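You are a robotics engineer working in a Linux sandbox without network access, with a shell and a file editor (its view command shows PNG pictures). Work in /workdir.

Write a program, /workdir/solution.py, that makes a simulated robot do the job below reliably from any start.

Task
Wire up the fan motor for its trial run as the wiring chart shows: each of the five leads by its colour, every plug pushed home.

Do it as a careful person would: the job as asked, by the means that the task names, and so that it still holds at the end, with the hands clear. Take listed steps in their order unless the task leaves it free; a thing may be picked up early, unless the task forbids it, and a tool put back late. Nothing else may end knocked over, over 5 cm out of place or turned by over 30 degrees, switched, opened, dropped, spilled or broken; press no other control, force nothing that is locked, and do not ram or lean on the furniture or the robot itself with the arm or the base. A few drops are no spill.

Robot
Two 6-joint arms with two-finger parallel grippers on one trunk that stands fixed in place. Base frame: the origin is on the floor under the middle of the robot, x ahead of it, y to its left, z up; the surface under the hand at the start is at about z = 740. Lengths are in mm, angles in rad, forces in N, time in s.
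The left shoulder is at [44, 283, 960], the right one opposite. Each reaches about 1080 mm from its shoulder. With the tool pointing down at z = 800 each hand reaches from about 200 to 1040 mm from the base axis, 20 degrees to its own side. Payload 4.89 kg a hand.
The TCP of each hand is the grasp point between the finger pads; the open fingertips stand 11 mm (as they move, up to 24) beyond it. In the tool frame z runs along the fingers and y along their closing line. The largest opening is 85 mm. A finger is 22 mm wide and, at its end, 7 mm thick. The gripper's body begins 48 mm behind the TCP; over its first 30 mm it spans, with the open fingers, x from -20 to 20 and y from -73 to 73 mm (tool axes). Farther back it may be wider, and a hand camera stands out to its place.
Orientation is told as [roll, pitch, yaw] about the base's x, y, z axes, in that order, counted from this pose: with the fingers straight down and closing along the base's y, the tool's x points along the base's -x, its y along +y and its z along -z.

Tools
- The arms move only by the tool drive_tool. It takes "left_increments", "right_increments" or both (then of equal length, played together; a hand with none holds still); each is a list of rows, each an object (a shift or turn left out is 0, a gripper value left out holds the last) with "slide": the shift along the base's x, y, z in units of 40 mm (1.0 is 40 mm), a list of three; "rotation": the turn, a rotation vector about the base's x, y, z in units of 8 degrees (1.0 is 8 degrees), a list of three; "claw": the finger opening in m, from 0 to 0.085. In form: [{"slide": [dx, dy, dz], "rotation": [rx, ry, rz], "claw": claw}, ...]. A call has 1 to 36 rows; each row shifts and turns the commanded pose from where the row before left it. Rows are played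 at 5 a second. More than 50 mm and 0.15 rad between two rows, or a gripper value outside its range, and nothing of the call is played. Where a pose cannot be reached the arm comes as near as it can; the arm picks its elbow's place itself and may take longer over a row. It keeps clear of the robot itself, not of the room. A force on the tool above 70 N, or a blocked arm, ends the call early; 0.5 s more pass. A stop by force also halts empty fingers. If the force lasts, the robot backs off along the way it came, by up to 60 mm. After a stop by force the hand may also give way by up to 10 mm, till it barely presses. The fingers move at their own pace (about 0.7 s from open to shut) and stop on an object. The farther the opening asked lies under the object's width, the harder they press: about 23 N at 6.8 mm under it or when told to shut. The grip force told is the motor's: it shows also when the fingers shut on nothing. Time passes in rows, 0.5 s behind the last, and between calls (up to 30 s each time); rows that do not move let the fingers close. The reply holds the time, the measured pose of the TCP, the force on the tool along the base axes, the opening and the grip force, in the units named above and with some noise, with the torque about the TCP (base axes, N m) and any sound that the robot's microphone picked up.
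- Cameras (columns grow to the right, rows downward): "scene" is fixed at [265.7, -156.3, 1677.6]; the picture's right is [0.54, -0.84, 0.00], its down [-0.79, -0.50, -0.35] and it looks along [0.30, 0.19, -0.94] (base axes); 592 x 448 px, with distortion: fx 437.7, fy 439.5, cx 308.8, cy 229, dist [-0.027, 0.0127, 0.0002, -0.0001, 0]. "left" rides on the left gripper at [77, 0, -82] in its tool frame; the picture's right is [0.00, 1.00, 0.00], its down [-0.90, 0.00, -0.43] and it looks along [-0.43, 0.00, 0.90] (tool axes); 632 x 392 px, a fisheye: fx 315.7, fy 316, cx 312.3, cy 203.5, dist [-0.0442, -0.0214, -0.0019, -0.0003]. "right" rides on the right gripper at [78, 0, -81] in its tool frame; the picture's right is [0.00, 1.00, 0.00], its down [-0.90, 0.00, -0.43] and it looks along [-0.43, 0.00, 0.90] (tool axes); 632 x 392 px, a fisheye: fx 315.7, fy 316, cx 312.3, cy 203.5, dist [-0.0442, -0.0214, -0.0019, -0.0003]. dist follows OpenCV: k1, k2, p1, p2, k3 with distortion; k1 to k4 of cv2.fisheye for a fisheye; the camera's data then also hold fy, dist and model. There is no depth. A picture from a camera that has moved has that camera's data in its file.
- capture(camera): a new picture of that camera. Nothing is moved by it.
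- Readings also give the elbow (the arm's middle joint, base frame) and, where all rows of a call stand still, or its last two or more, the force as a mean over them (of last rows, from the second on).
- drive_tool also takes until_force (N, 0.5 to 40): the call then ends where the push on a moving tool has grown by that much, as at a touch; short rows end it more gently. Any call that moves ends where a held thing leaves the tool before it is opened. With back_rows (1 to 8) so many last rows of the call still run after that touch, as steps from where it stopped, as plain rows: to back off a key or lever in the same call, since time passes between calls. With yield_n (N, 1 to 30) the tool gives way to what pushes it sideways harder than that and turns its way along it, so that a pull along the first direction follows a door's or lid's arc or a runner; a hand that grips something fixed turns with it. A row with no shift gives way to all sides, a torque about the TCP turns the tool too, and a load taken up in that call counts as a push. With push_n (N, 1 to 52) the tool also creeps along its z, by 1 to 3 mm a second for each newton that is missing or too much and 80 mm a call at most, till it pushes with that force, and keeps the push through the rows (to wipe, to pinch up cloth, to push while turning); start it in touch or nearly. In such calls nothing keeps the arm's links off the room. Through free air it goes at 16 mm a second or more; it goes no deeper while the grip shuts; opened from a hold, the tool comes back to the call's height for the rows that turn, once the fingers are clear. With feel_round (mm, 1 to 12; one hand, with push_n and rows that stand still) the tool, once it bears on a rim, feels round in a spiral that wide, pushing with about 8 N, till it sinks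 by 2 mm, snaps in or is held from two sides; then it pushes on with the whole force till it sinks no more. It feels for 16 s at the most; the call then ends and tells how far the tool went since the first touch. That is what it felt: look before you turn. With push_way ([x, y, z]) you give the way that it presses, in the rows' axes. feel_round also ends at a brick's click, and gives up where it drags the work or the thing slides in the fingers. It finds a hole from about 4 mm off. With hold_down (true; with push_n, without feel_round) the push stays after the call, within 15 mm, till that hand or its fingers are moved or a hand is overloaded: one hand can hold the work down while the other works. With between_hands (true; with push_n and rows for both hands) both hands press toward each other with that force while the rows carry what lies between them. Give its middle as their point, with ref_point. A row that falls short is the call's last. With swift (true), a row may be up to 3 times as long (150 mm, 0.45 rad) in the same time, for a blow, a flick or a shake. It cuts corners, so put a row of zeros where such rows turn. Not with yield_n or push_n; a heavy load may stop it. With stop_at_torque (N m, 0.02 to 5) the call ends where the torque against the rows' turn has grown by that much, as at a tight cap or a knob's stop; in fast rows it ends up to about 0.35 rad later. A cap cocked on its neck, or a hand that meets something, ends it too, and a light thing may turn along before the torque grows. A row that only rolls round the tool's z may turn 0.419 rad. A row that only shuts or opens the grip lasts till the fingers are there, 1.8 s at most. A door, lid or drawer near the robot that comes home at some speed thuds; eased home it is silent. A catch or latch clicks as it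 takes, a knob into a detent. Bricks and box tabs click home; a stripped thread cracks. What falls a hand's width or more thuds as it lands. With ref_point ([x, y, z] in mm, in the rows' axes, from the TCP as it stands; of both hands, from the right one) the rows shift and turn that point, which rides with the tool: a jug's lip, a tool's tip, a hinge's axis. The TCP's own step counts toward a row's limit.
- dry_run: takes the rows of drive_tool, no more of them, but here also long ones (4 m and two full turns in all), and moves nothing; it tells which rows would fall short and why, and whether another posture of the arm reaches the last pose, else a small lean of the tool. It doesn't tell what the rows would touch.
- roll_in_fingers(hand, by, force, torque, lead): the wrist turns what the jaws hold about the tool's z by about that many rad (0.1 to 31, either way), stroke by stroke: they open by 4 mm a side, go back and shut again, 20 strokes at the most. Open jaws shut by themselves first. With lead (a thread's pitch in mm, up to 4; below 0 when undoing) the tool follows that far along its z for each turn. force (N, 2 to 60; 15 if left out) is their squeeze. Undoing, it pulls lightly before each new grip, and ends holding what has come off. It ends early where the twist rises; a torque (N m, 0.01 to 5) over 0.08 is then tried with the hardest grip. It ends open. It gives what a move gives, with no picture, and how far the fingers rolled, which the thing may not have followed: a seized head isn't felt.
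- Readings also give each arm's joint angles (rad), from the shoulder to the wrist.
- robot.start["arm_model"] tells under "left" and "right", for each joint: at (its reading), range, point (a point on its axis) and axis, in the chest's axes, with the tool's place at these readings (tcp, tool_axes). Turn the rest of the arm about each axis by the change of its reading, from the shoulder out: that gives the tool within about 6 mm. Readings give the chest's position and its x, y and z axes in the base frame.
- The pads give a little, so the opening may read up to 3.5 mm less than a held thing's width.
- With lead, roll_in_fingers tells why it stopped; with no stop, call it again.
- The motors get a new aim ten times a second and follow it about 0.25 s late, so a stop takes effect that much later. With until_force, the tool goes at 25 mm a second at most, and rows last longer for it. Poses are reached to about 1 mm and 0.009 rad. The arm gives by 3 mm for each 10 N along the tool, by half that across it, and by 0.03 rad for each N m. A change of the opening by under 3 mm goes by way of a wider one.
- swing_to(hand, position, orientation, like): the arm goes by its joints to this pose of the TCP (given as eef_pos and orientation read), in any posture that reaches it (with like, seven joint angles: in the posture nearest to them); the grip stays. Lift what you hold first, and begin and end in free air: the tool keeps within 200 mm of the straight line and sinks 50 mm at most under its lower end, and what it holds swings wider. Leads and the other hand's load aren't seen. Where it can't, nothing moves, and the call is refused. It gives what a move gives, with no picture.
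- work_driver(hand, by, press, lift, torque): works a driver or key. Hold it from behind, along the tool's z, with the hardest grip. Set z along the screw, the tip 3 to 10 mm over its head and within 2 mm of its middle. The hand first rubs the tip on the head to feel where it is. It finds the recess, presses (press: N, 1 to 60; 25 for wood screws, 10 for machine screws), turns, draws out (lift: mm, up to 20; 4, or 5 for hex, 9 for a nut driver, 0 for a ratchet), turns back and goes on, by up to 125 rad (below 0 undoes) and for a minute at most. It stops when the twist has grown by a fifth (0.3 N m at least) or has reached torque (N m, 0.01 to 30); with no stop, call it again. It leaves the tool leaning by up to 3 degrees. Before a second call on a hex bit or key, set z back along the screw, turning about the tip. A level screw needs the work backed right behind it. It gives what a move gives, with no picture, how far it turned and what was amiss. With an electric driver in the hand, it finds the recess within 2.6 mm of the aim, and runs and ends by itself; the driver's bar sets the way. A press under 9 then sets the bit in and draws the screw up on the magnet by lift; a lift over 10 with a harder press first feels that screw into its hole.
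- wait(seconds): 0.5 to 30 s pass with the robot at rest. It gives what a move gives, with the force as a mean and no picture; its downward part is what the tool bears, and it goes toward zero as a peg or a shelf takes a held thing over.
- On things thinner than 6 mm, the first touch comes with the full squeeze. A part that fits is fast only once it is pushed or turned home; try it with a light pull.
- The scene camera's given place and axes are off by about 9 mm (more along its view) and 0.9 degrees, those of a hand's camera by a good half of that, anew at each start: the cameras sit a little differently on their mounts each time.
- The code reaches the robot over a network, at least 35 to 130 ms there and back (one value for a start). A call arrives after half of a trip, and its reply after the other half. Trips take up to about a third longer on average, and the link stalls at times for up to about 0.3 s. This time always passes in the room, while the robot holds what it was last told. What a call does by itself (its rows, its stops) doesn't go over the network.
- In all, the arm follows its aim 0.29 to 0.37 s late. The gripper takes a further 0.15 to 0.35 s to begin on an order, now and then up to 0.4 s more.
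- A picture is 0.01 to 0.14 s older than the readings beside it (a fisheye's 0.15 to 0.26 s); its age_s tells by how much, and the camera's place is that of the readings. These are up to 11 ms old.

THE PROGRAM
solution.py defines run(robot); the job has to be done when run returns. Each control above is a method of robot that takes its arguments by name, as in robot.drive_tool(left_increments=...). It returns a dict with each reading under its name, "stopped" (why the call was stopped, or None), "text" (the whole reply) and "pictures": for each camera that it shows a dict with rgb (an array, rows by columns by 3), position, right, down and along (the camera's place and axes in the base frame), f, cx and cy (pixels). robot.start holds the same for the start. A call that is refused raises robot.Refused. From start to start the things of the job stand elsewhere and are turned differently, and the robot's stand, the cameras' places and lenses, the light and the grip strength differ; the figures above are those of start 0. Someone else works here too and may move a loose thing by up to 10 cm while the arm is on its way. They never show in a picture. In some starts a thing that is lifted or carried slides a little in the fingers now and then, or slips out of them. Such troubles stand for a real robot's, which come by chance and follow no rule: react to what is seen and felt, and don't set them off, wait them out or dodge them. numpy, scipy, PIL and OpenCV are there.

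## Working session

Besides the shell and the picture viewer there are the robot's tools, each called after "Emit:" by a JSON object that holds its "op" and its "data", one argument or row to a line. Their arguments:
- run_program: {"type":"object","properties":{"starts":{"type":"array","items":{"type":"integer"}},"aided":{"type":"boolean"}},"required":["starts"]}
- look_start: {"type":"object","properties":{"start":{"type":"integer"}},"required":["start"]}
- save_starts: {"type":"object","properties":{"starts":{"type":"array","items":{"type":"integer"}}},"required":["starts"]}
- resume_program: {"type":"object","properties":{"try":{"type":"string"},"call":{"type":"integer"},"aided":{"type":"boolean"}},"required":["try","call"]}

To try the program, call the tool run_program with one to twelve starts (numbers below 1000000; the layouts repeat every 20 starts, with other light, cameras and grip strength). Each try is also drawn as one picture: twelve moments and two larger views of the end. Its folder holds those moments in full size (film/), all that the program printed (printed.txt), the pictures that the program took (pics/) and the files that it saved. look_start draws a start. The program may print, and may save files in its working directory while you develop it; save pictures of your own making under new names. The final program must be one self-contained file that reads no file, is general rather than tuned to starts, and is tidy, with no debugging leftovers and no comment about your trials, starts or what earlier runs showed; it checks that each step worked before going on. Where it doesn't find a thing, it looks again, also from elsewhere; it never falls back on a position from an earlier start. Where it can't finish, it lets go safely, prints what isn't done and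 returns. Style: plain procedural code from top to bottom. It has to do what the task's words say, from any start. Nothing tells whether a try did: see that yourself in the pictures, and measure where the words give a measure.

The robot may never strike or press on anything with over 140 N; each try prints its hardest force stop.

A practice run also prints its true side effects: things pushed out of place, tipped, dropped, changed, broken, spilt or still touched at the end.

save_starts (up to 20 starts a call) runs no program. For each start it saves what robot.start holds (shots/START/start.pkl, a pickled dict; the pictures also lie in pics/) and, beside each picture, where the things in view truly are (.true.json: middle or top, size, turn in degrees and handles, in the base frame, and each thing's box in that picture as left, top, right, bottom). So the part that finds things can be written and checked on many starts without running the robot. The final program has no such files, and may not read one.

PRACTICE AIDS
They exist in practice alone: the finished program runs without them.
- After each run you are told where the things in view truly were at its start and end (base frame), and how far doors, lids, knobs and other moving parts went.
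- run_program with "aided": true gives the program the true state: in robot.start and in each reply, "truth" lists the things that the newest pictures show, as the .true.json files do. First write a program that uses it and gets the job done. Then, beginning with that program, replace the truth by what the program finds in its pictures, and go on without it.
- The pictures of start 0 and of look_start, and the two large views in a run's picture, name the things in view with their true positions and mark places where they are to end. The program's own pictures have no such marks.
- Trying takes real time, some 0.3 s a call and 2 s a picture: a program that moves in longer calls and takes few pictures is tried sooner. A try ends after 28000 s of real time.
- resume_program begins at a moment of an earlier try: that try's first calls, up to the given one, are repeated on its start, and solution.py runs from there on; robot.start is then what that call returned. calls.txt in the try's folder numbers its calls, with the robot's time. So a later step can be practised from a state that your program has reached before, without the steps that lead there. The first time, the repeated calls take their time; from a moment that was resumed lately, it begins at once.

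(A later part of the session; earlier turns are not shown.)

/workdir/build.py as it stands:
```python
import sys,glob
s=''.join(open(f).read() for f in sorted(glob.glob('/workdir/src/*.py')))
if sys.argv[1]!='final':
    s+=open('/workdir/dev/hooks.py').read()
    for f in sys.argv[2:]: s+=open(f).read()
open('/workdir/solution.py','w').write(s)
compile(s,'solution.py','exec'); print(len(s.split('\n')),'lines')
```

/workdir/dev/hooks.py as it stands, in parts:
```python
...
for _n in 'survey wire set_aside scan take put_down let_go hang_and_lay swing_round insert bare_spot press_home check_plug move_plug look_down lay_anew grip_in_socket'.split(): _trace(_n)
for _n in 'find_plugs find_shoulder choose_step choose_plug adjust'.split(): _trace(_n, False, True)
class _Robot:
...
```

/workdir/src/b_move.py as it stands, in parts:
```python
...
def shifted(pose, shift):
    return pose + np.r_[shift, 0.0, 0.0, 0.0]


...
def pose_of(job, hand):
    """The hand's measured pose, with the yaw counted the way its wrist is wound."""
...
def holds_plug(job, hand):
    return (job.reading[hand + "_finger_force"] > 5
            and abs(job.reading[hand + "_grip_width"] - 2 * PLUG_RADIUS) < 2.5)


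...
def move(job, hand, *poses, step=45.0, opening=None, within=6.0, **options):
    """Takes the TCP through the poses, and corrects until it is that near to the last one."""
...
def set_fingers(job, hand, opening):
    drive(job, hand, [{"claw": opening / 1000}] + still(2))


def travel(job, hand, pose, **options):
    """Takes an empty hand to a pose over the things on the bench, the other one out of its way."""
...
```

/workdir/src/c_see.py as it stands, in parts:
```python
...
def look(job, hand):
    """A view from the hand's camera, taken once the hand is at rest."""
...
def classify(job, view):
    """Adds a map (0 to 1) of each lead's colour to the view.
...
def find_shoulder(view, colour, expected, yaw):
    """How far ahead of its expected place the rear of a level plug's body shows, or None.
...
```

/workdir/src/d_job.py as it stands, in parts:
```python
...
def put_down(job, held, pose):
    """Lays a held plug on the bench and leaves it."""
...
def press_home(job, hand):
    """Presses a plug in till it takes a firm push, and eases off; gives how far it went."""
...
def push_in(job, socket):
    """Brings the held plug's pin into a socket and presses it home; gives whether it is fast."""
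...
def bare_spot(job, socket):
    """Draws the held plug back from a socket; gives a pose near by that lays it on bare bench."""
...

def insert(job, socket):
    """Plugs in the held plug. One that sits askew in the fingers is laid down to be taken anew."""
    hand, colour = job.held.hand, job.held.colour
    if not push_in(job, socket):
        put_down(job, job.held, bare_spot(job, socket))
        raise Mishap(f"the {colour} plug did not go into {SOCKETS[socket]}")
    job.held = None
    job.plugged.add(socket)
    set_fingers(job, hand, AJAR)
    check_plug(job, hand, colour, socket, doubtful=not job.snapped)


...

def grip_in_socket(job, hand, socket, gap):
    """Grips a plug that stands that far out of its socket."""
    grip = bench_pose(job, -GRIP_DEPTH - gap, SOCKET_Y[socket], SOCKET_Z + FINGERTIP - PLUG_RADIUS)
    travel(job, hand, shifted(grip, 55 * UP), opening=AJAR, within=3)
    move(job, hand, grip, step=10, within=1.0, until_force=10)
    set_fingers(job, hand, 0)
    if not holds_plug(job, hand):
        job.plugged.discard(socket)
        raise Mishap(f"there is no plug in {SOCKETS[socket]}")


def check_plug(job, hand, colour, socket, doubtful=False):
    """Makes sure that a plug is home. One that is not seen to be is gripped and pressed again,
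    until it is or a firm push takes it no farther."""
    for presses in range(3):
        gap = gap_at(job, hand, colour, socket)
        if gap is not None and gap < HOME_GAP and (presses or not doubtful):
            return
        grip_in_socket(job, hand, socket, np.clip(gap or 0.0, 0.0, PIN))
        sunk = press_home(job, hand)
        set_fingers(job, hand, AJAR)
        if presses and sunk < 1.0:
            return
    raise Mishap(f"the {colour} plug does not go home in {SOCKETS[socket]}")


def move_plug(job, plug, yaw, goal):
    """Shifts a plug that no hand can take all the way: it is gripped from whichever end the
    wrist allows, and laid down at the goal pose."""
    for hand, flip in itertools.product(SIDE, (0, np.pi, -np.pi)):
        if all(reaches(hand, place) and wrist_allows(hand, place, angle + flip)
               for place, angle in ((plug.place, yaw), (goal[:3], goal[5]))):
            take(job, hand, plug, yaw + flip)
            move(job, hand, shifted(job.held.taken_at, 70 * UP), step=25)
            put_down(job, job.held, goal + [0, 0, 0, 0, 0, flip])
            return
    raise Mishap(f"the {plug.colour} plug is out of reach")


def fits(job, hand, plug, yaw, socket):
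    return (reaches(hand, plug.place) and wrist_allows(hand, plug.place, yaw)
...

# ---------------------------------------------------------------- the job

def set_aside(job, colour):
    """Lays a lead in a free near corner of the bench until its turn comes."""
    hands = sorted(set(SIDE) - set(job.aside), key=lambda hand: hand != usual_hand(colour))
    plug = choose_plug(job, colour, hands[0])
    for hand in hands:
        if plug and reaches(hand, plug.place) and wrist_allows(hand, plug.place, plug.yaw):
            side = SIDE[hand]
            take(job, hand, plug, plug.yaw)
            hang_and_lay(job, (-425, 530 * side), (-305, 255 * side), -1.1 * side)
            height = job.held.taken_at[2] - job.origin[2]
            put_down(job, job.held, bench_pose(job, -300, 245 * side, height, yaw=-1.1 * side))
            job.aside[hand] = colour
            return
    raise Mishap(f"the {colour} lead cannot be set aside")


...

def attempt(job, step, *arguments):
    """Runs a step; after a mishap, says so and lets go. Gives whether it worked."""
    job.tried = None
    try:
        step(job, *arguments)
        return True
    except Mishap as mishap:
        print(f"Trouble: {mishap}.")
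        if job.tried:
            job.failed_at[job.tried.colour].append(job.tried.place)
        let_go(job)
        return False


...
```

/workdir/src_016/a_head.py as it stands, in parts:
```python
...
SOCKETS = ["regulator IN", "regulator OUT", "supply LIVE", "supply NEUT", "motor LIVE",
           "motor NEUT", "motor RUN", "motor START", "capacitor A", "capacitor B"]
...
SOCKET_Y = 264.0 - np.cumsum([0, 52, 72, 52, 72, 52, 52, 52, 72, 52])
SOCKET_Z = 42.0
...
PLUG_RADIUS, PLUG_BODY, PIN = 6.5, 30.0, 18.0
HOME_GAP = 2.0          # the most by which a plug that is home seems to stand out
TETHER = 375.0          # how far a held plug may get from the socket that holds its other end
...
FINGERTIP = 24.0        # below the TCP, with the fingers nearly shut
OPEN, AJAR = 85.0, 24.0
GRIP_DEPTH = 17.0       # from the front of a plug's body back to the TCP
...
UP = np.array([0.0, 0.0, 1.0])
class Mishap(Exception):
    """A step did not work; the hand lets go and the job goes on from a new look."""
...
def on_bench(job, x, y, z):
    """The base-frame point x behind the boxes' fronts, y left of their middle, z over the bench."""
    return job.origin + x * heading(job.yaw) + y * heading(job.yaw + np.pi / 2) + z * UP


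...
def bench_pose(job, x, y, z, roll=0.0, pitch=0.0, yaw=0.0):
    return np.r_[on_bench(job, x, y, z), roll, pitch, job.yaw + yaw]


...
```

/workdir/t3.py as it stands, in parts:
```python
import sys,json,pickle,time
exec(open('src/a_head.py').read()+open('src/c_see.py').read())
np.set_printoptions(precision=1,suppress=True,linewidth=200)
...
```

```bash
cd /workdir && python3 - <<'E'
D='src/d_job.py'
s=open(D).read()
a=s.index("def insert(job, socket):"); b=s.index("def move_plug")
s=s[:a]+'''def grip_in_socket(job, hand, socket, gap):
    """Grips a plug that stands about that far out of its socket."""
    grip = bench_pose(job, -GRIP_DEPTH - gap, SOCKET_Y[socket], SOCKET_Z + FINGERTIP - PLUG_RADIUS)
    if np.linalg.norm(pose_of(job, hand)[:3] - grip[:3]) > PIN:
        travel(job, hand, shifted(grip, 55 * UP), opening=AJAR, within=3)
    move(job, hand, grip, step=10, within=1.0, until_force=10)
    set_fingers(job, hand, 0)
    if not holds_plug(job, hand):
        job.plugged.discard(socket)
        raise Mishap(f"there is no plug in {SOCKETS[socket]}")


def seat(job, hand, socket, gap):
    """Grips a plug as its socket has lined it up, and presses it; gives how far it still went."""
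    grip_in_socket(job, hand, socket, gap)
    sunk = press_home(job, hand)
    set_fingers(job, hand, AJAR)
    return sunk


def gap_at(job, hand, colour, socket):
    """How far a plug stands out of its socket, or None if it shows from nowhere."""
    rear = on_bench(job, -PLUG_BODY, SOCKET_Y[socket], SOCKET_Z)
    for x, y, z in ((-20, 0, 125), (0, 25, 135), (-35, -25, 115)):
        travel(job, hand, bench_pose(job, x, SOCKET_Y[socket] + y, z), opening=AJAR)
        view = look(job, hand)
        classify(job, view)
        ahead = find_shoulder(view, colour, rear, job.yaw)
        if ahead is not None and ahead < 4:
            return -ahead
    return None


def check_plug(job, hand, colour, socket):
    """Makes sure that a plug is home: it is seen to be, or a firm push takes it no farther."""
    for _ in range(3):
        gap = gap_at(job, hand, colour, socket)
        if gap is not None and gap < HOME_GAP:
            return
        if seat(job, hand, socket, min(gap or 0.0, PIN)) < 1.0:
            return
    raise Mishap(f"the {colour} plug does not go home in {SOCKETS[socket]}")


def insert(job, socket):
    """Plugs in the held plug. One that sits askew in the fingers is laid down to be taken anew."""
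    hand, colour = job.held.hand, job.held.colour
    if not push_in(job, socket):
        put_down(job, job.held, bare_spot(job, socket))
        raise Mishap(f"the {colour} plug did not go into {SOCKETS[socket]}")
    job.held = None
    job.plugged.add(socket)
    set_fingers(job, hand, AJAR)
    seat(job, hand, socket, 1.0)
    check_plug(job, hand, colour, socket)


# ---------------------------------------------------------------- one lead

'''+s[b:]
s=s.replace("""# ---------------------------------------------------------------- the job

def set_aside""","def set_aside")
s=s.replace("def attempt(job, step","# ---------------------------------------------------------------- the job\n\ndef attempt(job, step")
open(D,'w').write(s)
A='src/a_head.py'; s=open(A).read(); s=s.replace("HOME_GAP = 2.0 ","HOME_GAP = 1.5 "); open(A,'w').write(s)
H='dev/hooks.py'; s=open(H).read(); s=s.replace("choose_plug adjust'","choose_plug adjust seat'"); open(H,'w').write(s)
E
python3 mkres.py 017_start38 286 left 'h="left"
def T(s):
    r=job.robot.capture(camera=h); _log("##", s, [t["centre"] for t in r["truth"] if t["name"]=="red plug"])
T("before")
seat(job,h,0,1.0)
check_plug(job,h,"red",0); T("after")
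seat(job,h,0,1.0)
check_plug(job,h,"red",0); T("after2")'
```

```text
1127 lines
```

Emit:
{"op": "resume_program", "data": {
  "try": "017_start38",
  "call": 286,
  "aided": true
}}

```text
start 38: the program ran to its end; ended at 507 s after 27 calls; force stops 0; side effects: none; picture: runs/018_start38/film.png
truly, at the start (base frame, mm): red lead middle [513.0, 133.0, 744.0]; red plug middle [604.0, 198.0, 746.0], turned -69.0 degrees; red plug middle [622.0, 145.0, 747.0], turned -70.0 degrees; yellow lead middle [550.0, -45.0, 743.0]; yellow plug middle [656.0, -12.0, 746.0], turned -88.0 degrees; yellow plug middle [658.0, -68.0, 746.0], turned -88.0 degrees; black lead middle [546.0, 315.0, 743.0]; black plug middle [657.0, 324.0, 746.0], turned -100.0 degrees; black plug middle [647.0, 269.0, 746.0], turned -100.0 degrees; blue lead middle [570.0, -182.0, 743.0]; blue plug middle [680.0, -188.0, 746.0], turned -108.0 degrees; blue plug middle [663.0, -242.0, 746.0], turned -108.0 degrees; white lead middle [589.0, 86.0, 743.0]; white plug middle [700.0, 92.0, 746.0], turned -102.0 degrees; white plug middle [688.0, 37.0, 746.0], turned -102.0 degrees; short fan blade middle [670.0, 481.0, 748.0], turned 0.0 degrees
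truly, at the end (base frame, mm): red lead middle [584.0, 302.0, 751.0]; red plug middle [759.0, 320.0, 782.0], turned -90.0 degrees; red plug middle [440.0, 192.0, 746.0], turned 127.0 degrees; yellow lead middle [356.0, -283.0, 743.0]; yellow plug middle [477.0, -185.0, 747.0], turned -48.0 degrees; yellow plug middle [381.0, -435.0, 746.0], turned -164.0 degrees; black lead middle [656.0, 83.0, 760.0]; black plug middle [759.0, 144.0, 782.0], turned -90.0 degrees; black plug middle [759.0, 20.0, 782.0], turned -90.0 degrees; blue lead middle [686.0, -85.0, 766.0]; blue plug middle [742.0, -155.0, 747.0], turned 71.0 degrees; blue plug middle [759.0, -13.0, 749.0], turned -133.0 degrees; white lead middle [589.0, 87.0, 743.0]; white plug middle [700.0, 92.0, 746.0], turned -102.0 degrees; white plug middle [689.0, 41.0, 746.0], turned -101.0 degrees; short fan blade middle [670.0, 481.0, 748.0], turned 0.0 degrees
sim 506.3 real 39 calls 313
```

```bash
cd /workdir && sed 's/^ *//' runs/018_start38/log.txt | cut -c1-120 | head -40; python3 build.py dev
```

```text
## before [[759.0, 320.0, 782.0], [440.0, 192.0, 746.0]]
> grip_in_socket left 0 1.00 #287 t=0
. #288 l2 p=[-18.2 263.7 114.6] yaw=-0.00 F=[1.0, 0.5, 0.0] w=24.7   
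. #289 l7 p=[-16.8 263.6  59.6] yaw=-0.00 F=[1.1, -0.2, -1.3] w=24.7 {'until_force': 10}  
. #290 l2 p=[-17.8 264.   58.6] yaw=0.01 F=[-0.2, -0.1, 0.6] w=24.7 {'until_force': 10}  
. #291 l2 p=[-17.9 263.9  59.6] yaw=-0.00 F=[-0.5, -0.2, 1.0] w=24.7 {'until_force': 10}  
. #292 l3 p=[-18.  263.9  59.6] yaw=-0.00 F=[-0.7, 0.6, 0.4] w=12.9   
> press_home left #292 t=482.5
. #293 l2 p=[-17.8 263.9  59.8] yaw=-0.00 F=[-12.3, -0.7, 2.7] w=12.9   
. #294 l2 p=[-17.7 263.9  59.9] yaw=-0.00 F=[-22.3, -1.2, 6.3] w=12.9   
. #295 l2 p=[-17.5 263.8  59.9] yaw=-0.00 F=[-32.2, -1.1, 6.5] w=12.9   
. #296 l4 p=[-17.7 263.9  59.6] yaw=-0.00 F=[-5.2, -4.2, 0.4] w=12.9   
. #297 l3 p=[-17.7 263.9  59.6] yaw=-0.00 F=[0.7, 0.7, -0.3] w=24.2   
= seat 0.30
> check_plug left red 0 #297 t=489.2
. #298 l4 p=[-19.8 264.9 125.6] yaw=0.01 F=[-0.2, 0.4, 0.7] w=24.2   
= find_shoulder -0.25
## after [[759.0, 320.0, 782.0], [440.0, 192.0, 746.0]]
> grip_in_socket left 0 1.00 #301 t=491.4
. #302 l2 p=[-17.8 264.5 114.5] yaw=-0.00 F=[-0.7, -0.4, 0.5] w=24.2   
. #303 l7 p=[-17.7 264.6  59. ] yaw=-0.00 F=[0.3, -0.3, 0.7] w=24.2 {'until_force': 10}  
. #304 l3 p=[-17.8 263.8  58.9] yaw=0.00 F=[-0.5, -2.7, 0.5] w=12.6   
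> press_home left #304 t=497.4
. #305 l2 p=[-17.6 263.6  59.1] yaw=0.01 F=[-10.6, -0.1, 1.2] w=12.6   
. #306 l2 p=[-17.5 263.6  59.3] yaw=0.01 F=[-21.9, -0.4, 2.4] w=12.6   
. #307 l2 p=[-17.4 263.7  59.3] yaw=0.01 F=[-33.2, 1.5, 8.1] w=12.6   
. #308 l4 p=[-17.7 263.7  58.9] yaw=0.01 F=[-6.2, 0.1, -0.1] w=12.6   
. #309 l3 p=[-17.7 263.7  58.9] yaw=0.01 F=[0.5, 0.1, 0.2] w=24.3   
= seat 0.10
> check_plug left red 0 #309 t=504.1
. #310 l4 p=[-17.9 263.8 125.7] yaw=-0.00 F=[-1.0, 0.7, 0.1] w=24.3   
= find_shoulder -1.25
## after2 [[759.0, 320.0, 782.0], [440.0, 192.0, 746.0]]
origin [769.6  56.2 739.7] 0.000959604657788981 {'left': array([ 0. ,  3.9, -2.1,  0.5, -0.3,  0.9]), 'right': array([ 0
1111 lines
```

```bash
cd /workdir && python3 - <<'E'
D='src/d_job.py'
s=open(D).read()
a='''    if not holds_plug(job, hand):
        job.plugged.discard(socket)
        raise Mishap(f"there is no plug in {SOCKETS[socket]}")
'''
assert a in s
s=s.replace(a,'''    if job.reading[hand + "_grip_width"] < 1.5 * PLUG_RADIUS:
        job.plugged.discard(socket)
    if not holds_plug(job, hand):
        raise Mishap(f"no plug was felt in {SOCKETS[socket]}")
''')
open(D,'w').write(s)
E
python3 build.py dev
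```

```text
1112 lines
```

Emit:
{"op": "run_program", "data": {
  "starts": [38,45,46,47,49,50,51,52,53,55,57,58],
  "aided": true
}}

```text
start 38: the program ran to its end; ended at 753 s after 489 calls; force stops 0; side effects: none; picture: runs/019_start38/film.png
truly, at the start (base frame, mm): red lead middle [513.0, 133.0, 744.0]; red plug middle [604.0, 198.0, 746.0], turned -69.0 degrees; red plug middle [622.0, 145.0, 747.0], turned -70.0 degrees; yellow lead middle [550.0, -45.0, 743.0]; yellow plug middle [656.0, -12.0, 746.0], turned -88.0 degrees; yellow plug middle [658.0, -68.0, 746.0], turned -88.0 degrees; black lead middle [546.0, 315.0, 743.0]; black plug middle [657.0, 324.0, 746.0], turned -100.0 degrees; black plug middle [647.0, 269.0, 746.0], turned -100.0 degrees; blue lead middle [570.0, -182.0, 743.0]; blue plug middle [680.0, -188.0, 746.0], turned -108.0 degrees; blue plug middle [663.0, -242.0, 746.0], turned -108.0 degrees; white lead middle [589.0, 86.0, 743.0]; white plug middle [700.0, 92.0, 746.0], turned -102.0 degrees; white plug middle [688.0, 37.0, 746.0], turned -102.0 degrees; short fan blade middle [670.0, 481.0, 748.0], turned 0.0 degrees
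truly, at the end (base frame, mm): red lead middle [683.0, 240.0, 760.0]; red plug middle [759.0, 196.0, 782.0], turned -90.0 degrees; red plug middle [759.0, 320.0, 782.0], turned -90.0 degrees; yellow lead middle [664.0, 172.0, 760.0]; yellow plug middle [759.0, 268.0, 782.0], turned -90.0 degrees; yellow plug middle [759.0, 72.0, 782.0], turned -90.0 degrees; black lead middle [656.0, 84.0, 760.0]; black plug middle [759.0, 144.0, 782.0], turned -90.0 degrees; black plug middle [759.0, 20.0, 782.0], turned -90.0 degrees; blue lead middle [656.0, -95.0, 760.0]; blue plug middle [759.0, -32.0, 782.0], turned -90.0 degrees; blue plug middle [759.0, -156.0, 782.0], turned -90.0 degrees; white lead middle [656.0, -147.0, 760.0]; white plug middle [759.0, -84.0, 782.0], turned -90.0 degrees; white plug middle [759.0, -208.0, 782.0], turned -90.0 degrees; red bearing middle [560.0, -565.0, 745.0], turned -90.0 degrees
All five leads are plugged home as the chart shows.
sim 753.1 real 925 calls 489

start 45: the program ran to its end; ended at 1387 s after 805 calls; force stops 0; side effects: none; picture: runs/019_start45/film.png
truly, at the start (base frame, mm): red lead middle [535.0, 114.0, 743.0]; red plug middle [645.0, 128.0, 746.0], turned -98.0 degrees; red plug middle [637.0, 72.0, 746.0], turned -98.0 degrees; yellow lead middle [520.0, -132.0, 743.0]; yellow plug middle [611.0, -68.0, 746.0], turned -70.0 degrees; yellow plug middle [631.0, -120.0, 746.0], turned -70.0 degrees; black lead middle [526.0, 211.0, 743.0]; black plug middle [623.0, 265.0, 746.0], turned -75.0 degrees; black plug middle [637.0, 211.0, 746.0], turned -75.0 degrees; blue lead middle [478.0, -186.0, 744.0]; blue plug middle [588.0, -197.0, 747.0], turned -109.0 degrees; blue plug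 middle [569.0, -249.0, 746.0], turned -111.0 degrees; white lead middle [533.0, 4.0, 743.0]; white plug middle [639.0, 37.0, 746.0], turned -87.0 degrees; white plug middle [642.0, -19.0, 746.0], turned -87.0 degrees; short fan blade middle [620.0, 431.0, 748.0], turned 0.0 degrees
truly, at the end (base frame, mm): red lead middle [609.0, 200.0, 760.0]; red plug middle [709.0, 146.0, 782.0], turned -90.0 degrees; red plug middle [709.0, 270.0, 782.0], turned -90.0 degrees; yellow lead middle [616.0, 125.0, 767.0]; yellow plug middle [709.0, 218.0, 782.0], turned -90.0 degrees; yellow plug middle [709.0, 22.0, 782.0], turned -90.0 degrees; black lead middle [606.0, 34.0, 760.0]; black plug middle [709.0, 94.0, 782.0], turned -90.0 degrees; black plug middle [709.0, -30.0, 782.0], turned -90.0 degrees; blue lead middle [623.0, -136.0, 760.0]; blue plug middle [709.0, -206.0, 782.0], turned -90.0 degrees; blue plug middle [709.0, -82.0, 782.0], turned -90.0 degrees; white lead middle [606.0, -197.0, 760.0]; white plug middle [709.0, -134.0, 782.0], turned -90.0 degrees; white plug middle [709.0, -258.0, 782.0], turned -90.0 degrees; blue bearing middle [505.0, -550.0, 745.0], turned -90.0 degrees
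Trouble: the yellow plug did not go into motor LIVE.
Trouble: the yellow plug did not go into motor LIVE.
Trouble: the yellow plug did not go into motor LIVE.
Trouble: the yellow plug did not go into motor LIVE.
Trouble: the yellow plug did not go into motor LIVE.
Trouble: the yellow plug did not go into motor LIVE.
Trouble: the yellow plug did not go into motor LIVE.
All five leads are plugged home as the chart shows.
sim 1386.9 real 1663 calls 805

start 46: the program ran to its end; ended at 757 s after 480 calls; force stops 0; side effects: none; picture: runs/019_start46/film.png
truly, at the start (base frame, mm): red lead middle [493.0, 78.0, 744.0]; red plug middle [582.0, 146.0, 746.0], turned -66.0 degrees; red plug middle [602.0, 93.0, 747.0], turned -67.0 degrees; yellow lead middle [542.0, -108.0, 743.0]; yellow plug middle [645.0, -66.0, 746.0], turned -82.0 degrees; yellow plug middle [652.0, -121.0, 746.0], turned -82.0 degrees; black lead middle [467.0, 222.0, 743.0]; black plug middle [558.0, 285.0, 746.0], turned -70.0 degrees; black plug middle [577.0, 232.0, 746.0], turned -70.0 degrees; blue lead middle [510.0, -228.0, 743.0]; blue plug middle [618.0, -200.0, 746.0], turned -89.0 degrees; blue plug middle [618.0, -256.0, 746.0], turned -89.0 degrees; white lead middle [531.0, 18.0, 744.0]; white plug middle [641.0, 32.0, 746.0], turned -96.0 degrees; white plug middle [635.0, -21.0, 746.0], turned -98.0 degrees; wiring chart middle [888.0, 99.0, 873.0], turned -90.0 degrees
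truly, at the end (base frame, mm): red lead middle [607.0, 209.0, 758.0]; red plug middle [709.0, 270.0, 782.0], turned -90.0 degrees; red plug middle [709.0, 146.0, 782.0], turned -90.0 degrees; yellow lead middle [612.0, 122.0, 762.0]; yellow plug middle [709.0, 218.0, 782.0], turned -90.0 degrees; yellow plug middle [709.0, 22.0, 782.0], turned -90.0 degrees; black lead middle [606.0, 33.0, 760.0]; black plug middle [709.0, 94.0, 782.0], turned -90.0 degrees; black plug middle [709.0, -30.0, 782.0], turned -90.0 degrees; blue lead middle [606.0, -145.0, 760.0]; blue plug middle [709.0, -82.0, 782.0], turned -90.0 degrees; blue plug middle [709.0, -206.0, 782.0], turned -90.0 degrees; white lead middle [606.0, -197.0, 760.0]; white plug middle [709.0, -134.0, 782.0], turned -90.0 degrees; white plug middle [709.0, -258.0, 782.0], turned -90.0 degrees; blue bearing middle [505.0, -550.0, 745.0], turned -90.0 degrees
All five leads are plugged home as the chart shows.
sim 757.1 real 939 calls 480

start 47: the program ran to its end; ended at 788 s after 500 calls; force stops 0; side effects: none; picture: runs/019_start47/film.png
truly, at the start (base frame, mm): red lead middle [507.0, 88.0, 743.0]; red plug middle [609.0, 131.0, 746.0], turned -82.0 degrees; red plug middle [617.0, 76.0, 746.0], turned -82.0 degrees; yellow lead middle [496.0, -129.0, 743.0]; yellow plug middle [602.0, -98.0, 746.0], turned -89.0 degrees; yellow plug middle [604.0, -154.0, 746.0], turned -89.0 degrees; black lead middle [530.0, 338.0, 743.0]; black plug middle [634.0, 300.0, 746.0], turned -125.0 degrees; black plug middle [602.0, 254.0, 746.0], turned -125.0 degrees; blue lead middle [550.0, -203.0, 743.0]; blue plug middle [665.0, -208.0, 746.0], turned -118.0 degrees; blue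 plug middle [639.0, -257.0, 746.0], turned -118.0 degrees; white lead middle [544.0, -26.0, 743.0]; white plug middle [649.0, 11.0, 746.0], turned -85.0 degrees; white plug middle [653.0, -45.0, 746.0], turned -85.0 degrees; short fan blade middle [620.0, 431.0, 748.0], turned 0.0 degrees
truly, at the end (base frame, mm): red lead middle [607.0, 212.0, 759.0]; red plug middle [709.0, 270.0, 782.0], turned -90.0 degrees; red plug middle [709.0, 146.0, 782.0], turned -90.0 degrees; yellow lead middle [612.0, 122.0, 762.0]; yellow plug middle [709.0, 218.0, 782.0], turned -90.0 degrees; yellow plug middle [709.0, 22.0, 782.0], turned -90.0 degrees; black lead middle [606.0, 34.0, 760.0]; black plug middle [709.0, 94.0, 782.0], turned -90.0 degrees; black plug middle [709.0, -30.0, 782.0], turned -90.0 degrees; blue lead middle [608.0, -158.0, 760.0]; blue plug middle [709.0, -82.0, 782.0], turned -90.0 degrees; blue plug middle [709.0, -206.0, 782.0], turned -90.0 degrees; white lead middle [606.0, -200.0, 760.0]; white plug middle [709.0, -134.0, 782.0], turned -90.0 degrees; white plug middle [709.0, -258.0, 782.0], turned -90.0 degrees; blue bearing middle [505.0, -550.0, 745.0], turned -90.0 degrees
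All five leads are plugged home as the chart shows.
sim 787.6 real 950 calls 500

start 49: the program ran to its end; ended at 756 s after 463 calls; force stops 0; side effects: none; picture: runs/019_start49/film.png
truly, at the start (base frame, mm): red lead middle [549.0, 146.0, 743.0]; red plug middle [659.0, 132.0, 746.0], turned -112.0 degrees; red plug middle [638.0, 80.0, 746.0], turned -112.0 degrees; yellow lead middle [509.0, -163.0, 743.0]; yellow plug middle [596.0, -94.0, 746.0], turned -67.0 degrees; yellow plug middle [618.0, -146.0, 746.0], turned -67.0 degrees; black lead middle [542.0, 286.0, 743.0]; black plug middle [653.0, 279.0, 746.0], turned -108.0 degrees; black plug middle [636.0, 226.0, 746.0], turned -108.0 degrees; blue lead middle [570.0, -339.0, 743.0]; blue plug middle [653.0, -266.0, 746.0], turned -63.0 degrees; blue plug middle [679.0, -316.0, 746.0], turned -63.0 degrees; white lead middle [522.0, 16.0, 743.0]; white plug middle [633.0, 26.0, 746.0], turned -100.0 degrees; white plug middle [623.0, -30.0, 746.0], turned -100.0 degrees; wound stator middle [550.0, -445.0, 811.0], turned -90.0 degrees
truly, at the end (base frame, mm): red lead middle [610.0, 195.0, 760.0]; red plug middle [709.0, 146.0, 782.0], turned -90.0 degrees; red plug middle [709.0, 270.0, 782.0], turned -90.0 degrees; yellow lead middle [614.0, 116.0, 763.0]; yellow plug middle [709.0, 22.0, 782.0], turned -90.0 degrees; yellow plug middle [709.0, 218.0, 782.0], turned -90.0 degrees; black lead middle [606.0, 34.0, 760.0]; black plug middle [709.0, 94.0, 782.0], turned -90.0 degrees; black plug middle [709.0, -30.0, 782.0], turned -90.0 degrees; blue lead middle [616.0, -139.0, 761.0]; blue plug middle [709.0, -206.0, 782.0], turned -90.0 degrees; blue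 plug middle [709.0, -82.0, 782.0], turned -90.0 degrees; white lead middle [606.0, -196.0, 760.0]; white plug middle [709.0, -134.0, 782.0], turned -90.0 degrees; white plug middle [709.0, -258.0, 782.0], turned -90.0 degrees; blue bearing middle [505.0, -550.0, 745.0], turned -90.0 degrees
All five leads are plugged home as the chart shows.
sim 755.8 real 932 calls 463

start 50: the program ran to its end; ended at 790 s after 490 calls; force stops 0; side effects: none; picture: runs/019_start50/film.png
truly, at the start (base frame, mm): red lead middle [515.0, 109.0, 743.0]; red plug middle [625.0, 124.0, 746.0], turned -97.0 degrees; red plug middle [619.0, 69.0, 746.0], turned -97.0 degrees; yellow lead middle [540.0, -91.0, 743.0]; yellow plug middle [650.0, -73.0, 746.0], turned -96.0 degrees; yellow plug middle [644.0, -129.0, 746.0], turned -96.0 degrees; black lead middle [437.0, 242.0, 743.0]; black plug middle [546.0, 260.0, 746.0], turned -95.0 degrees; black plug middle [541.0, 204.0, 746.0], turned -95.0 degrees; blue lead middle [491.0, -274.0, 743.0]; blue plug middle [592.0, -227.0, 746.0], turned -80.0 degrees; blue plug middle [602.0, -282.0, 746.0], turned -80.0 degrees; white lead middle [514.0, 2.0, 743.0]; white plug middle [623.0, 26.0, 746.0], turned -93.0 degrees; white plug middle [620.0, -30.0, 746.0], turned -93.0 degrees; wound stator middle [550.0, -445.0, 811.0], turned -90.0 degrees
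truly, at the end (base frame, mm): red lead middle [607.0, 210.0, 758.0]; red plug middle [709.0, 270.0, 782.0], turned -90.0 degrees; red plug middle [709.0, 146.0, 782.0], turned -90.0 degrees; yellow lead middle [613.0, 123.0, 762.0]; yellow plug middle [709.0, 218.0, 782.0], turned -90.0 degrees; yellow plug middle [709.0, 22.0, 782.0], turned -90.0 degrees; black lead middle [606.0, 34.0, 760.0]; black plug middle [709.0, 94.0, 782.0], turned -90.0 degrees; black plug middle [709.0, -30.0, 782.0], turned -90.0 degrees; blue lead middle [606.0, -144.0, 760.0]; blue plug middle [709.0, -82.0, 782.0], turned -90.0 degrees; blue plug middle [709.0, -206.0, 782.0], turned -90.0 degrees; white lead middle [606.0, -196.0, 760.0]; white plug middle [709.0, -134.0, 782.0], turned -90.0 degrees; white plug middle [709.0, -258.0, 782.0], turned -90.0 degrees; blue bearing middle [505.0, -550.0, 745.0], turned -90.0 degrees
All five leads are plugged home as the chart shows.
sim 790.0 real 947 calls 490

start 51: the program ran to its end; ended at 771 s after 481 calls; force stops 0; side effects: none; picture: runs/019_start51/film.png
truly, at the start (base frame, mm): red lead middle [507.0, 160.0, 744.0]; red plug middle [614.0, 190.0, 747.0], turned -88.0 degrees; red plug middle [616.0, 131.0, 746.0], turned -92.0 degrees; yellow lead middle [596.0, -39.0, 743.0]; yellow plug middle [702.0, -7.0, 746.0], turned -89.0 degrees; yellow plug middle [704.0, -63.0, 746.0], turned -88.0 degrees; black lead middle [535.0, 233.0, 743.0]; black plug middle [605.0, 320.0, 746.0], turned -53.0 degrees; black plug middle [638.0, 275.0, 746.0], turned -53.0 degrees; blue lead middle [599.0, -194.0, 743.0]; blue plug middle [710.0, -194.0, 746.0], turned -104.0 degrees; blue plug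 middle [696.0, -248.0, 746.0], turned -104.0 degrees; white lead middle [592.0, 87.0, 743.0]; white plug middle [703.0, 117.0, 746.0], turned -98.0 degrees; white plug middle [695.0, 62.0, 746.0], turned -98.0 degrees; short fan blade middle [670.0, 481.0, 748.0], turned 0.0 degrees
truly, at the end (base frame, mm): red lead middle [657.0, 261.0, 759.0]; red plug middle [759.0, 320.0, 782.0], turned -90.0 degrees; red plug middle [759.0, 196.0, 782.0], turned -90.0 degrees; yellow lead middle [663.0, 173.0, 762.0]; yellow plug middle [759.0, 268.0, 782.0], turned -90.0 degrees; yellow plug middle [759.0, 72.0, 782.0], turned -90.0 degrees; black lead middle [656.0, 83.0, 760.0]; black plug middle [759.0, 144.0, 782.0], turned -90.0 degrees; black plug middle [759.0, 20.0, 782.0], turned -90.0 degrees; blue lead middle [668.0, -88.0, 761.0]; blue plug middle [759.0, -156.0, 782.0], turned -90.0 degrees; blue plug middle [759.0, -32.0, 782.0], turned -90.0 degrees; white lead middle [672.0, -142.0, 760.0]; white plug middle [759.0, -208.0, 782.0], turned -90.0 degrees; white plug middle [759.0, -84.0, 782.0], turned -90.0 degrees; red bearing middle [560.0, -565.0, 745.0], turned -90.0 degrees
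All five leads are plugged home as the chart shows.
sim 770.9 real 945 calls 481

start 52: the program ran to its end; ended at 697 s after 463 calls; force stops 0; side effects: none; picture: runs/019_start52/film.png
truly, at the start (base frame, mm): red lead middle [526.0, 153.0, 743.0]; red plug middle [634.0, 126.0, 747.0], turned -115.0 degrees; red plug middle [606.0, 78.0, 746.0], turned -118.0 degrees; yellow lead middle [565.0, -178.0, 743.0]; yellow plug middle [672.0, -147.0, 746.0], turned -89.0 degrees; yellow plug middle [673.0, -203.0, 746.0], turned -89.0 degrees; black lead middle [562.0, 186.0, 744.0]; black plug middle [638.0, 263.0, 746.0], turned -62.0 degrees; black plug middle [671.0, 217.0, 746.0], turned -60.0 degrees; blue lead middle [521.0, -289.0, 743.0]; blue plug middle [622.0, -243.0, 746.0], turned -80.0 degrees; blue plug middle [631.0, -299.0, 746.0], turned -80.0 degrees; white lead middle [505.0, -97.0, 743.0]; white plug middle [594.0, -31.0, 746.0], turned -68.0 degrees; white plug middle [615.0, -83.0, 746.0], turned -68.0 degrees; wound stator middle [550.0, -495.0, 811.0], turned -90.0 degrees
truly, at the end (base frame, mm): red lead middle [607.0, 158.0, 758.0]; red plug middle [709.0, 220.0, 782.0], turned -90.0 degrees; red plug middle [709.0, 96.0, 782.0], turned -90.0 degrees; yellow lead middle [618.0, 58.0, 764.0]; yellow plug middle [709.0, -28.0, 782.0], turned -90.0 degrees; yellow plug middle [709.0, 168.0, 782.0], turned -90.0 degrees; black lead middle [606.0, -20.0, 760.0]; black plug middle [709.0, 44.0, 782.0], turned -90.0 degrees; black plug middle [709.0, -80.0, 782.0], turned -90.0 degrees; blue lead middle [619.0, -188.0, 761.0]; blue plug middle [709.0, -256.0, 782.0], turned -90.0 degrees; blue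 plug middle [709.0, -132.0, 782.0], turned -90.0 degrees; white lead middle [606.0, -247.0, 760.0]; white plug middle [709.0, -184.0, 782.0], turned -90.0 degrees; white plug middle [709.0, -308.0, 782.0], turned -90.0 degrees; wound stator middle [550.0, -495.0, 811.0], turned -90.0 degrees
All five leads are plugged home as the chart shows.
sim 697.2 real 891 calls 463

start 53: the program ran to its end; ended at 759 s after 473 calls; force stops 0; side effects: none; picture: runs/019_start53/film.png
truly, at the start (base frame, mm): red lead middle [462.0, 70.0, 744.0]; red plug middle [548.0, 139.0, 746.0], turned -64.0 degrees; red plug middle [571.0, 88.0, 747.0], turned -69.0 degrees; yellow lead middle [481.0, -73.0, 743.0]; yellow plug middle [590.0, -54.0, 746.0], turned -95.0 degrees; yellow plug middle [585.0, -110.0, 746.0], turned -95.0 degrees; black lead middle [566.0, 308.0, 743.0]; black plug middle [677.0, 311.0, 746.0], turned -103.0 degrees; black plug middle [664.0, 256.0, 746.0], turned -103.0 degrees; blue lead middle [513.0, -301.0, 743.0]; blue plug middle [590.0, -222.0, 746.0], turned -59.0 degrees; blue plug middle [619.0, -270.0, 746.0], turned -59.0 degrees; white lead middle [512.0, 18.0, 743.0]; white plug middle [618.0, 40.0, 746.0], turned -98.0 degrees; white plug middle [621.0, -19.0, 746.0], turned -93.0 degrees; short fan blade middle [620.0, 431.0, 748.0], turned 0.0 degrees
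truly, at the end (base frame, mm): red lead middle [616.0, 183.0, 765.0]; red plug middle [709.0, 146.0, 782.0], turned -90.0 degrees; red plug middle [709.0, 270.0, 782.0], turned -90.0 degrees; yellow lead middle [611.0, 122.0, 768.0]; yellow plug middle [709.0, 218.0, 782.0], turned -90.0 degrees; yellow plug middle [709.0, 22.0, 782.0], turned -90.0 degrees; black lead middle [606.0, 33.0, 760.0]; black plug middle [709.0, 94.0, 782.0], turned -90.0 degrees; black plug middle [709.0, -30.0, 782.0], turned -90.0 degrees; blue lead middle [627.0, -134.0, 760.0]; blue plug middle [709.0, -206.0, 782.0], turned -90.0 degrees; blue plug middle [709.0, -82.0, 782.0], turned -90.0 degrees; white lead middle [606.0, -197.0, 760.0]; white plug middle [709.0, -134.0, 782.0], turned -90.0 degrees; white plug middle [709.0, -258.0, 782.0], turned -90.0 degrees; blue bearing middle [505.0, -550.0, 745.0], turned -90.0 degrees
All five leads are plugged home as the chart shows.
sim 759.0 real 931 calls 473

start 55: the program ran to its end; ended at 793 s after 486 calls; force stops 0; side effects: none; picture: runs/019_start55/film.png
truly, at the start (base frame, mm): red lead middle [599.0, -27.0, 744.0]; red plug middle [672.0, 58.0, 746.0], turned -57.0 degrees; red plug middle [708.0, 2.0, 747.0], turned -60.0 degrees; yellow lead middle [603.0, -151.0, 743.0]; yellow plug middle [713.0, -167.0, 746.0], turned -113.0 degrees; yellow plug middle [691.0, -219.0, 746.0], turned -113.0 degrees; black lead middle [527.0, 149.0, 743.0]; black plug middle [626.0, 200.0, 746.0], turned -77.0 degrees; black plug middle [638.0, 145.0, 746.0], turned -77.0 degrees; blue lead middle [607.0, -261.0, 743.0]; blue plug middle [718.0, -271.0, 746.0], turned -110.0 degrees; blue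 plug middle [699.0, -324.0, 746.0], turned -110.0 degrees; white lead middle [598.0, -42.0, 744.0]; white plug middle [709.0, -48.0, 747.0], turned -108.0 degrees; white plug middle [691.0, -106.0, 746.0], turned -110.0 degrees; wound stator middle [600.0, -545.0, 811.0], turned -90.0 degrees
truly, at the end (base frame, mm): red lead middle [687.0, 92.0, 760.0]; red plug middle [759.0, 46.0, 782.0], turned -90.0 degrees; red plug middle [759.0, 170.0, 782.0], turned -90.0 degrees; yellow lead middle [664.0, 22.0, 759.0]; yellow plug middle [759.0, 118.0, 782.0], turned -90.0 degrees; yellow plug middle [759.0, -78.0, 782.0], turned -90.0 degrees; black lead middle [656.0, -66.0, 760.0]; black plug middle [759.0, -6.0, 782.0], turned -90.0 degrees; black plug middle [759.0, -130.0, 782.0], turned -90.0 degrees; blue lead middle [673.0, -235.0, 760.0]; blue plug middle [759.0, -306.0, 782.0], turned -90.0 degrees; blue plug middle [759.0, -182.0, 782.0], turned -90.0 degrees; white lead middle [685.0, -289.0, 766.0]; white plug middle [759.0, -234.0, 782.0], turned 90.0 degrees; white plug middle [759.0, -358.0, 782.0], turned 90.0 degrees; wound stator middle [600.0, -545.0, 811.0], turned -90.0 degrees
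All five leads are plugged home as the chart shows.
sim 793.5 real 986 calls 486

start 57: the program ran to its end; ended at 1158 s after 641 calls; force stops 0; side effects: none; picture: runs/019_start57/film.png
truly, at the start (base frame, mm): red lead middle [595.0, 88.0, 743.0]; red plug middle [705.0, 102.0, 746.0], turned -98.0 degrees; red plug middle [697.0, 47.0, 746.0], turned -98.0 degrees; yellow lead middle [569.0, -199.0, 743.0]; yellow plug middle [673.0, -161.0, 746.0], turned -84.0 degrees; yellow plug middle [678.0, -216.0, 746.0], turned -84.0 degrees; black lead middle [478.0, 208.0, 743.0]; black plug middle [589.0, 211.0, 746.0], turned -104.0 degrees; black plug middle [575.0, 156.0, 746.0], turned -104.0 degrees; blue lead middle [569.0, -299.0, 743.0]; blue plug middle [677.0, -276.0, 746.0], turned -92.0 degrees; blue plug middle [675.0, -332.0, 746.0], turned -92.0 degrees; white lead middle [594.0, -84.0, 743.0]; white plug middle [703.0, -61.0, 746.0], turned -93.0 degrees; white plug middle [700.0, -117.0, 746.0], turned -93.0 degrees; short fan blade middle [670.0, 381.0, 748.0], turned 0.0 degrees
truly, at the end (base frame, mm): red lead middle [666.0, 136.0, 763.0]; red plug middle [759.0, 96.0, 782.0], turned -90.0 degrees; red plug middle [759.0, 220.0, 782.0], turned -90.0 degrees; yellow lead middle [663.0, 73.0, 762.0]; yellow plug middle [759.0, 168.0, 782.0], turned -90.0 degrees; yellow plug middle [759.0, -28.0, 782.0], turned -90.0 degrees; black lead middle [663.0, -30.0, 767.0]; black plug middle [759.0, -80.0, 782.0], turned -90.0 degrees; black plug middle [759.0, 44.0, 782.0], turned -90.0 degrees; blue lead middle [672.0, -186.0, 760.0]; blue plug middle [759.0, -256.0, 782.0], turned -90.0 degrees; blue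 plug middle [759.0, -132.0, 782.0], turned -90.0 degrees; white lead middle [656.0, -248.0, 760.0]; white plug middle [759.0, -184.0, 782.0], turned -90.0 degrees; white plug middle [759.0, -308.0, 782.0], turned -90.0 degrees; wound stator middle [600.0, -495.0, 811.0], turned -90.0 degrees
Trouble: the black plug did not go into supply NEUT.
Trouble: the black plug did not go into supply NEUT.
Trouble: the black plug did not go into supply NEUT.
Trouble: the black plug did not go into motor NEUT.
All five leads are plugged home as the chart shows.
sim 1157.7 real 1327 calls 641

start 58: the program ran to its end; ended at 782 s after 482 calls; force stops 0; side effects: none; picture: runs/019_start58/film.png
truly, at the start (base frame, mm): red lead middle [513.0, 133.0, 744.0]; red plug middle [604.0, 198.0, 746.0], turned -69.0 degrees; red plug middle [622.0, 145.0, 747.0], turned -70.0 degrees; yellow lead middle [550.0, -45.0, 743.0]; yellow plug middle [656.0, -12.0, 746.0], turned -88.0 degrees; yellow plug middle [658.0, -68.0, 746.0], turned -88.0 degrees; black lead middle [546.0, 315.0, 743.0]; black plug middle [657.0, 324.0, 746.0], turned -100.0 degrees; black plug middle [647.0, 269.0, 746.0], turned -100.0 degrees; blue lead middle [570.0, -182.0, 743.0]; blue plug middle [680.0, -188.0, 746.0], turned -108.0 degrees; blue plug middle [663.0, -242.0, 746.0], turned -108.0 degrees; white lead middle [589.0, 86.0, 743.0]; white plug middle [700.0, 92.0, 746.0], turned -102.0 degrees; white plug middle [688.0, 37.0, 746.0], turned -102.0 degrees; wound stator middle [600.0, -395.0, 811.0], turned -90.0 degrees
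truly, at the end (base frame, mm): red lead middle [657.0, 262.0, 759.0]; red plug middle [759.0, 320.0, 782.0], turned -90.0 degrees; red plug middle [759.0, 196.0, 782.0], turned -90.0 degrees; yellow lead middle [663.0, 173.0, 762.0]; yellow plug middle [759.0, 268.0, 782.0], turned -90.0 degrees; yellow plug middle [759.0, 72.0, 782.0], turned -90.0 degrees; black lead middle [656.0, 84.0, 760.0]; black plug middle [759.0, 144.0, 782.0], turned -90.0 degrees; black plug middle [759.0, 20.0, 782.0], turned -90.0 degrees; blue lead middle [667.0, -89.0, 761.0]; blue plug middle [759.0, -156.0, 782.0], turned -90.0 degrees; blue plug middle [759.0, -32.0, 782.0], turned -90.0 degrees; white lead middle [656.0, -146.0, 760.0]; white plug middle [759.0, -84.0, 782.0], turned -90.0 degrees; white plug middle [759.0, -208.0, 782.0], turned -90.0 degrees; red bearing middle [560.0, -565.0, 745.0], turned -90.0 degrees
All five leads are plugged home as the chart shows.
sim 781.7 real 932 calls 482
```

```bash
cd /workdir && wc -l src/*.py && python3 ins.py 019_start45 019_start57
```

```text
   76 src/a_head.py
  140 src/b_move.py
  292 src/c_see.py
  540 src/d_job.py
 1048 total
== 019_start45 origin err [ 0.3 -0.4 -0.4]
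  H8 g29.5 dz-22.3 t92 e(-0.5,+0.9) | S6 g26.0 dz-18.9 t90 e(+0.2,-0.4) | H9 g26.7 dz-20.1 t90 e(-0.2,-0.1) | S7 g25.8 dz-19.0 t90 e(-0.4,-0.3)
  H3 g27.7 dz-20.6 t90 e(+0.2,+0.4) | S5 g25.2 dz-15.6 t97 e(-1.4,+6.0) BLOCK | H0 g26.1 dz-18.3 t89 e(-0.6,+0.5) | S2 g26.1 dz-19.0 t90 e(+0.1,+0.2)
  H1 g27.1 dz-19.8 t91 e(+0.3,+0.0) | S4 g26.3 dz-23.5 t116 e(+0.1,+5.5) BLOCK | S4 g26.0 dz-13.1 t107 e(+1.0,+14.2) BLOCK | S4 g26.1 dz-12.7 t107 e(-0.7,+13.8) BLOCK
  S4 g27.3 dz-13.9 t108 e(-1.4,+15.3) BLOCK | H1 g59.9 dz-16.3 t90 e(-0.3,+0.5) | S4 g24.7 dz-10.2 t112 e(-0.2,+17.6) BLOCK | S4 g25.4 dz-14.8 t101 e(-0.9,+10.0) BLOCK
  S4 g26.2 dz-14.8 t100 e(+0.6,+9.2) BLOCK | H1 g57.9 dz-17.2 t90 e(-0.3,+0.4) | S4 g25.2 dz-15.7 t96 e(+0.8,+5.3) BLOCK
== 019_start57 origin err [ 0.7 -0.4 -0.3]
  H3 g26.4 dz-27.1 t127 e(+0.1,+8.1) | H3 g26.2 dz-11.5 t115 e(-1.3,+19.2) BLOCK | H0 g25.7 dz-17.7 t91 e(+0.5,+0.3) | S2 g25.7 dz-18.6 t90 e(+0.5,+0.4)
  H8 g26.1 dz-17.7 t92 e(-0.4,+0.4) | S6 g26.5 dz-20.0 t90 e(+0.3,+0.1) | H9 g26.2 dz-17.9 t91 e(-0.1,+0.5) | S7 g26.7 dz-20.5 t93 e(+0.2,-0.2)
  H3 g26.3 dz-12.9 t110 e(-1.4,+16.4) BLOCK | H3 g25.7 dz-18.9 t90 e(+0.4,-0.2) | S5 g26.8 dz-16.4 t101 e(-0.8,+8.9) BLOCK | S5 g26.9 dz-17.4 t75 e(+0.0,-3.9) BLOCK
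  H1 g26.8 dz-19.2 t89 e(-0.6,-0.0) | S4 g26.0 dz-18.9 t93 e(-0.3,+0.0)
```

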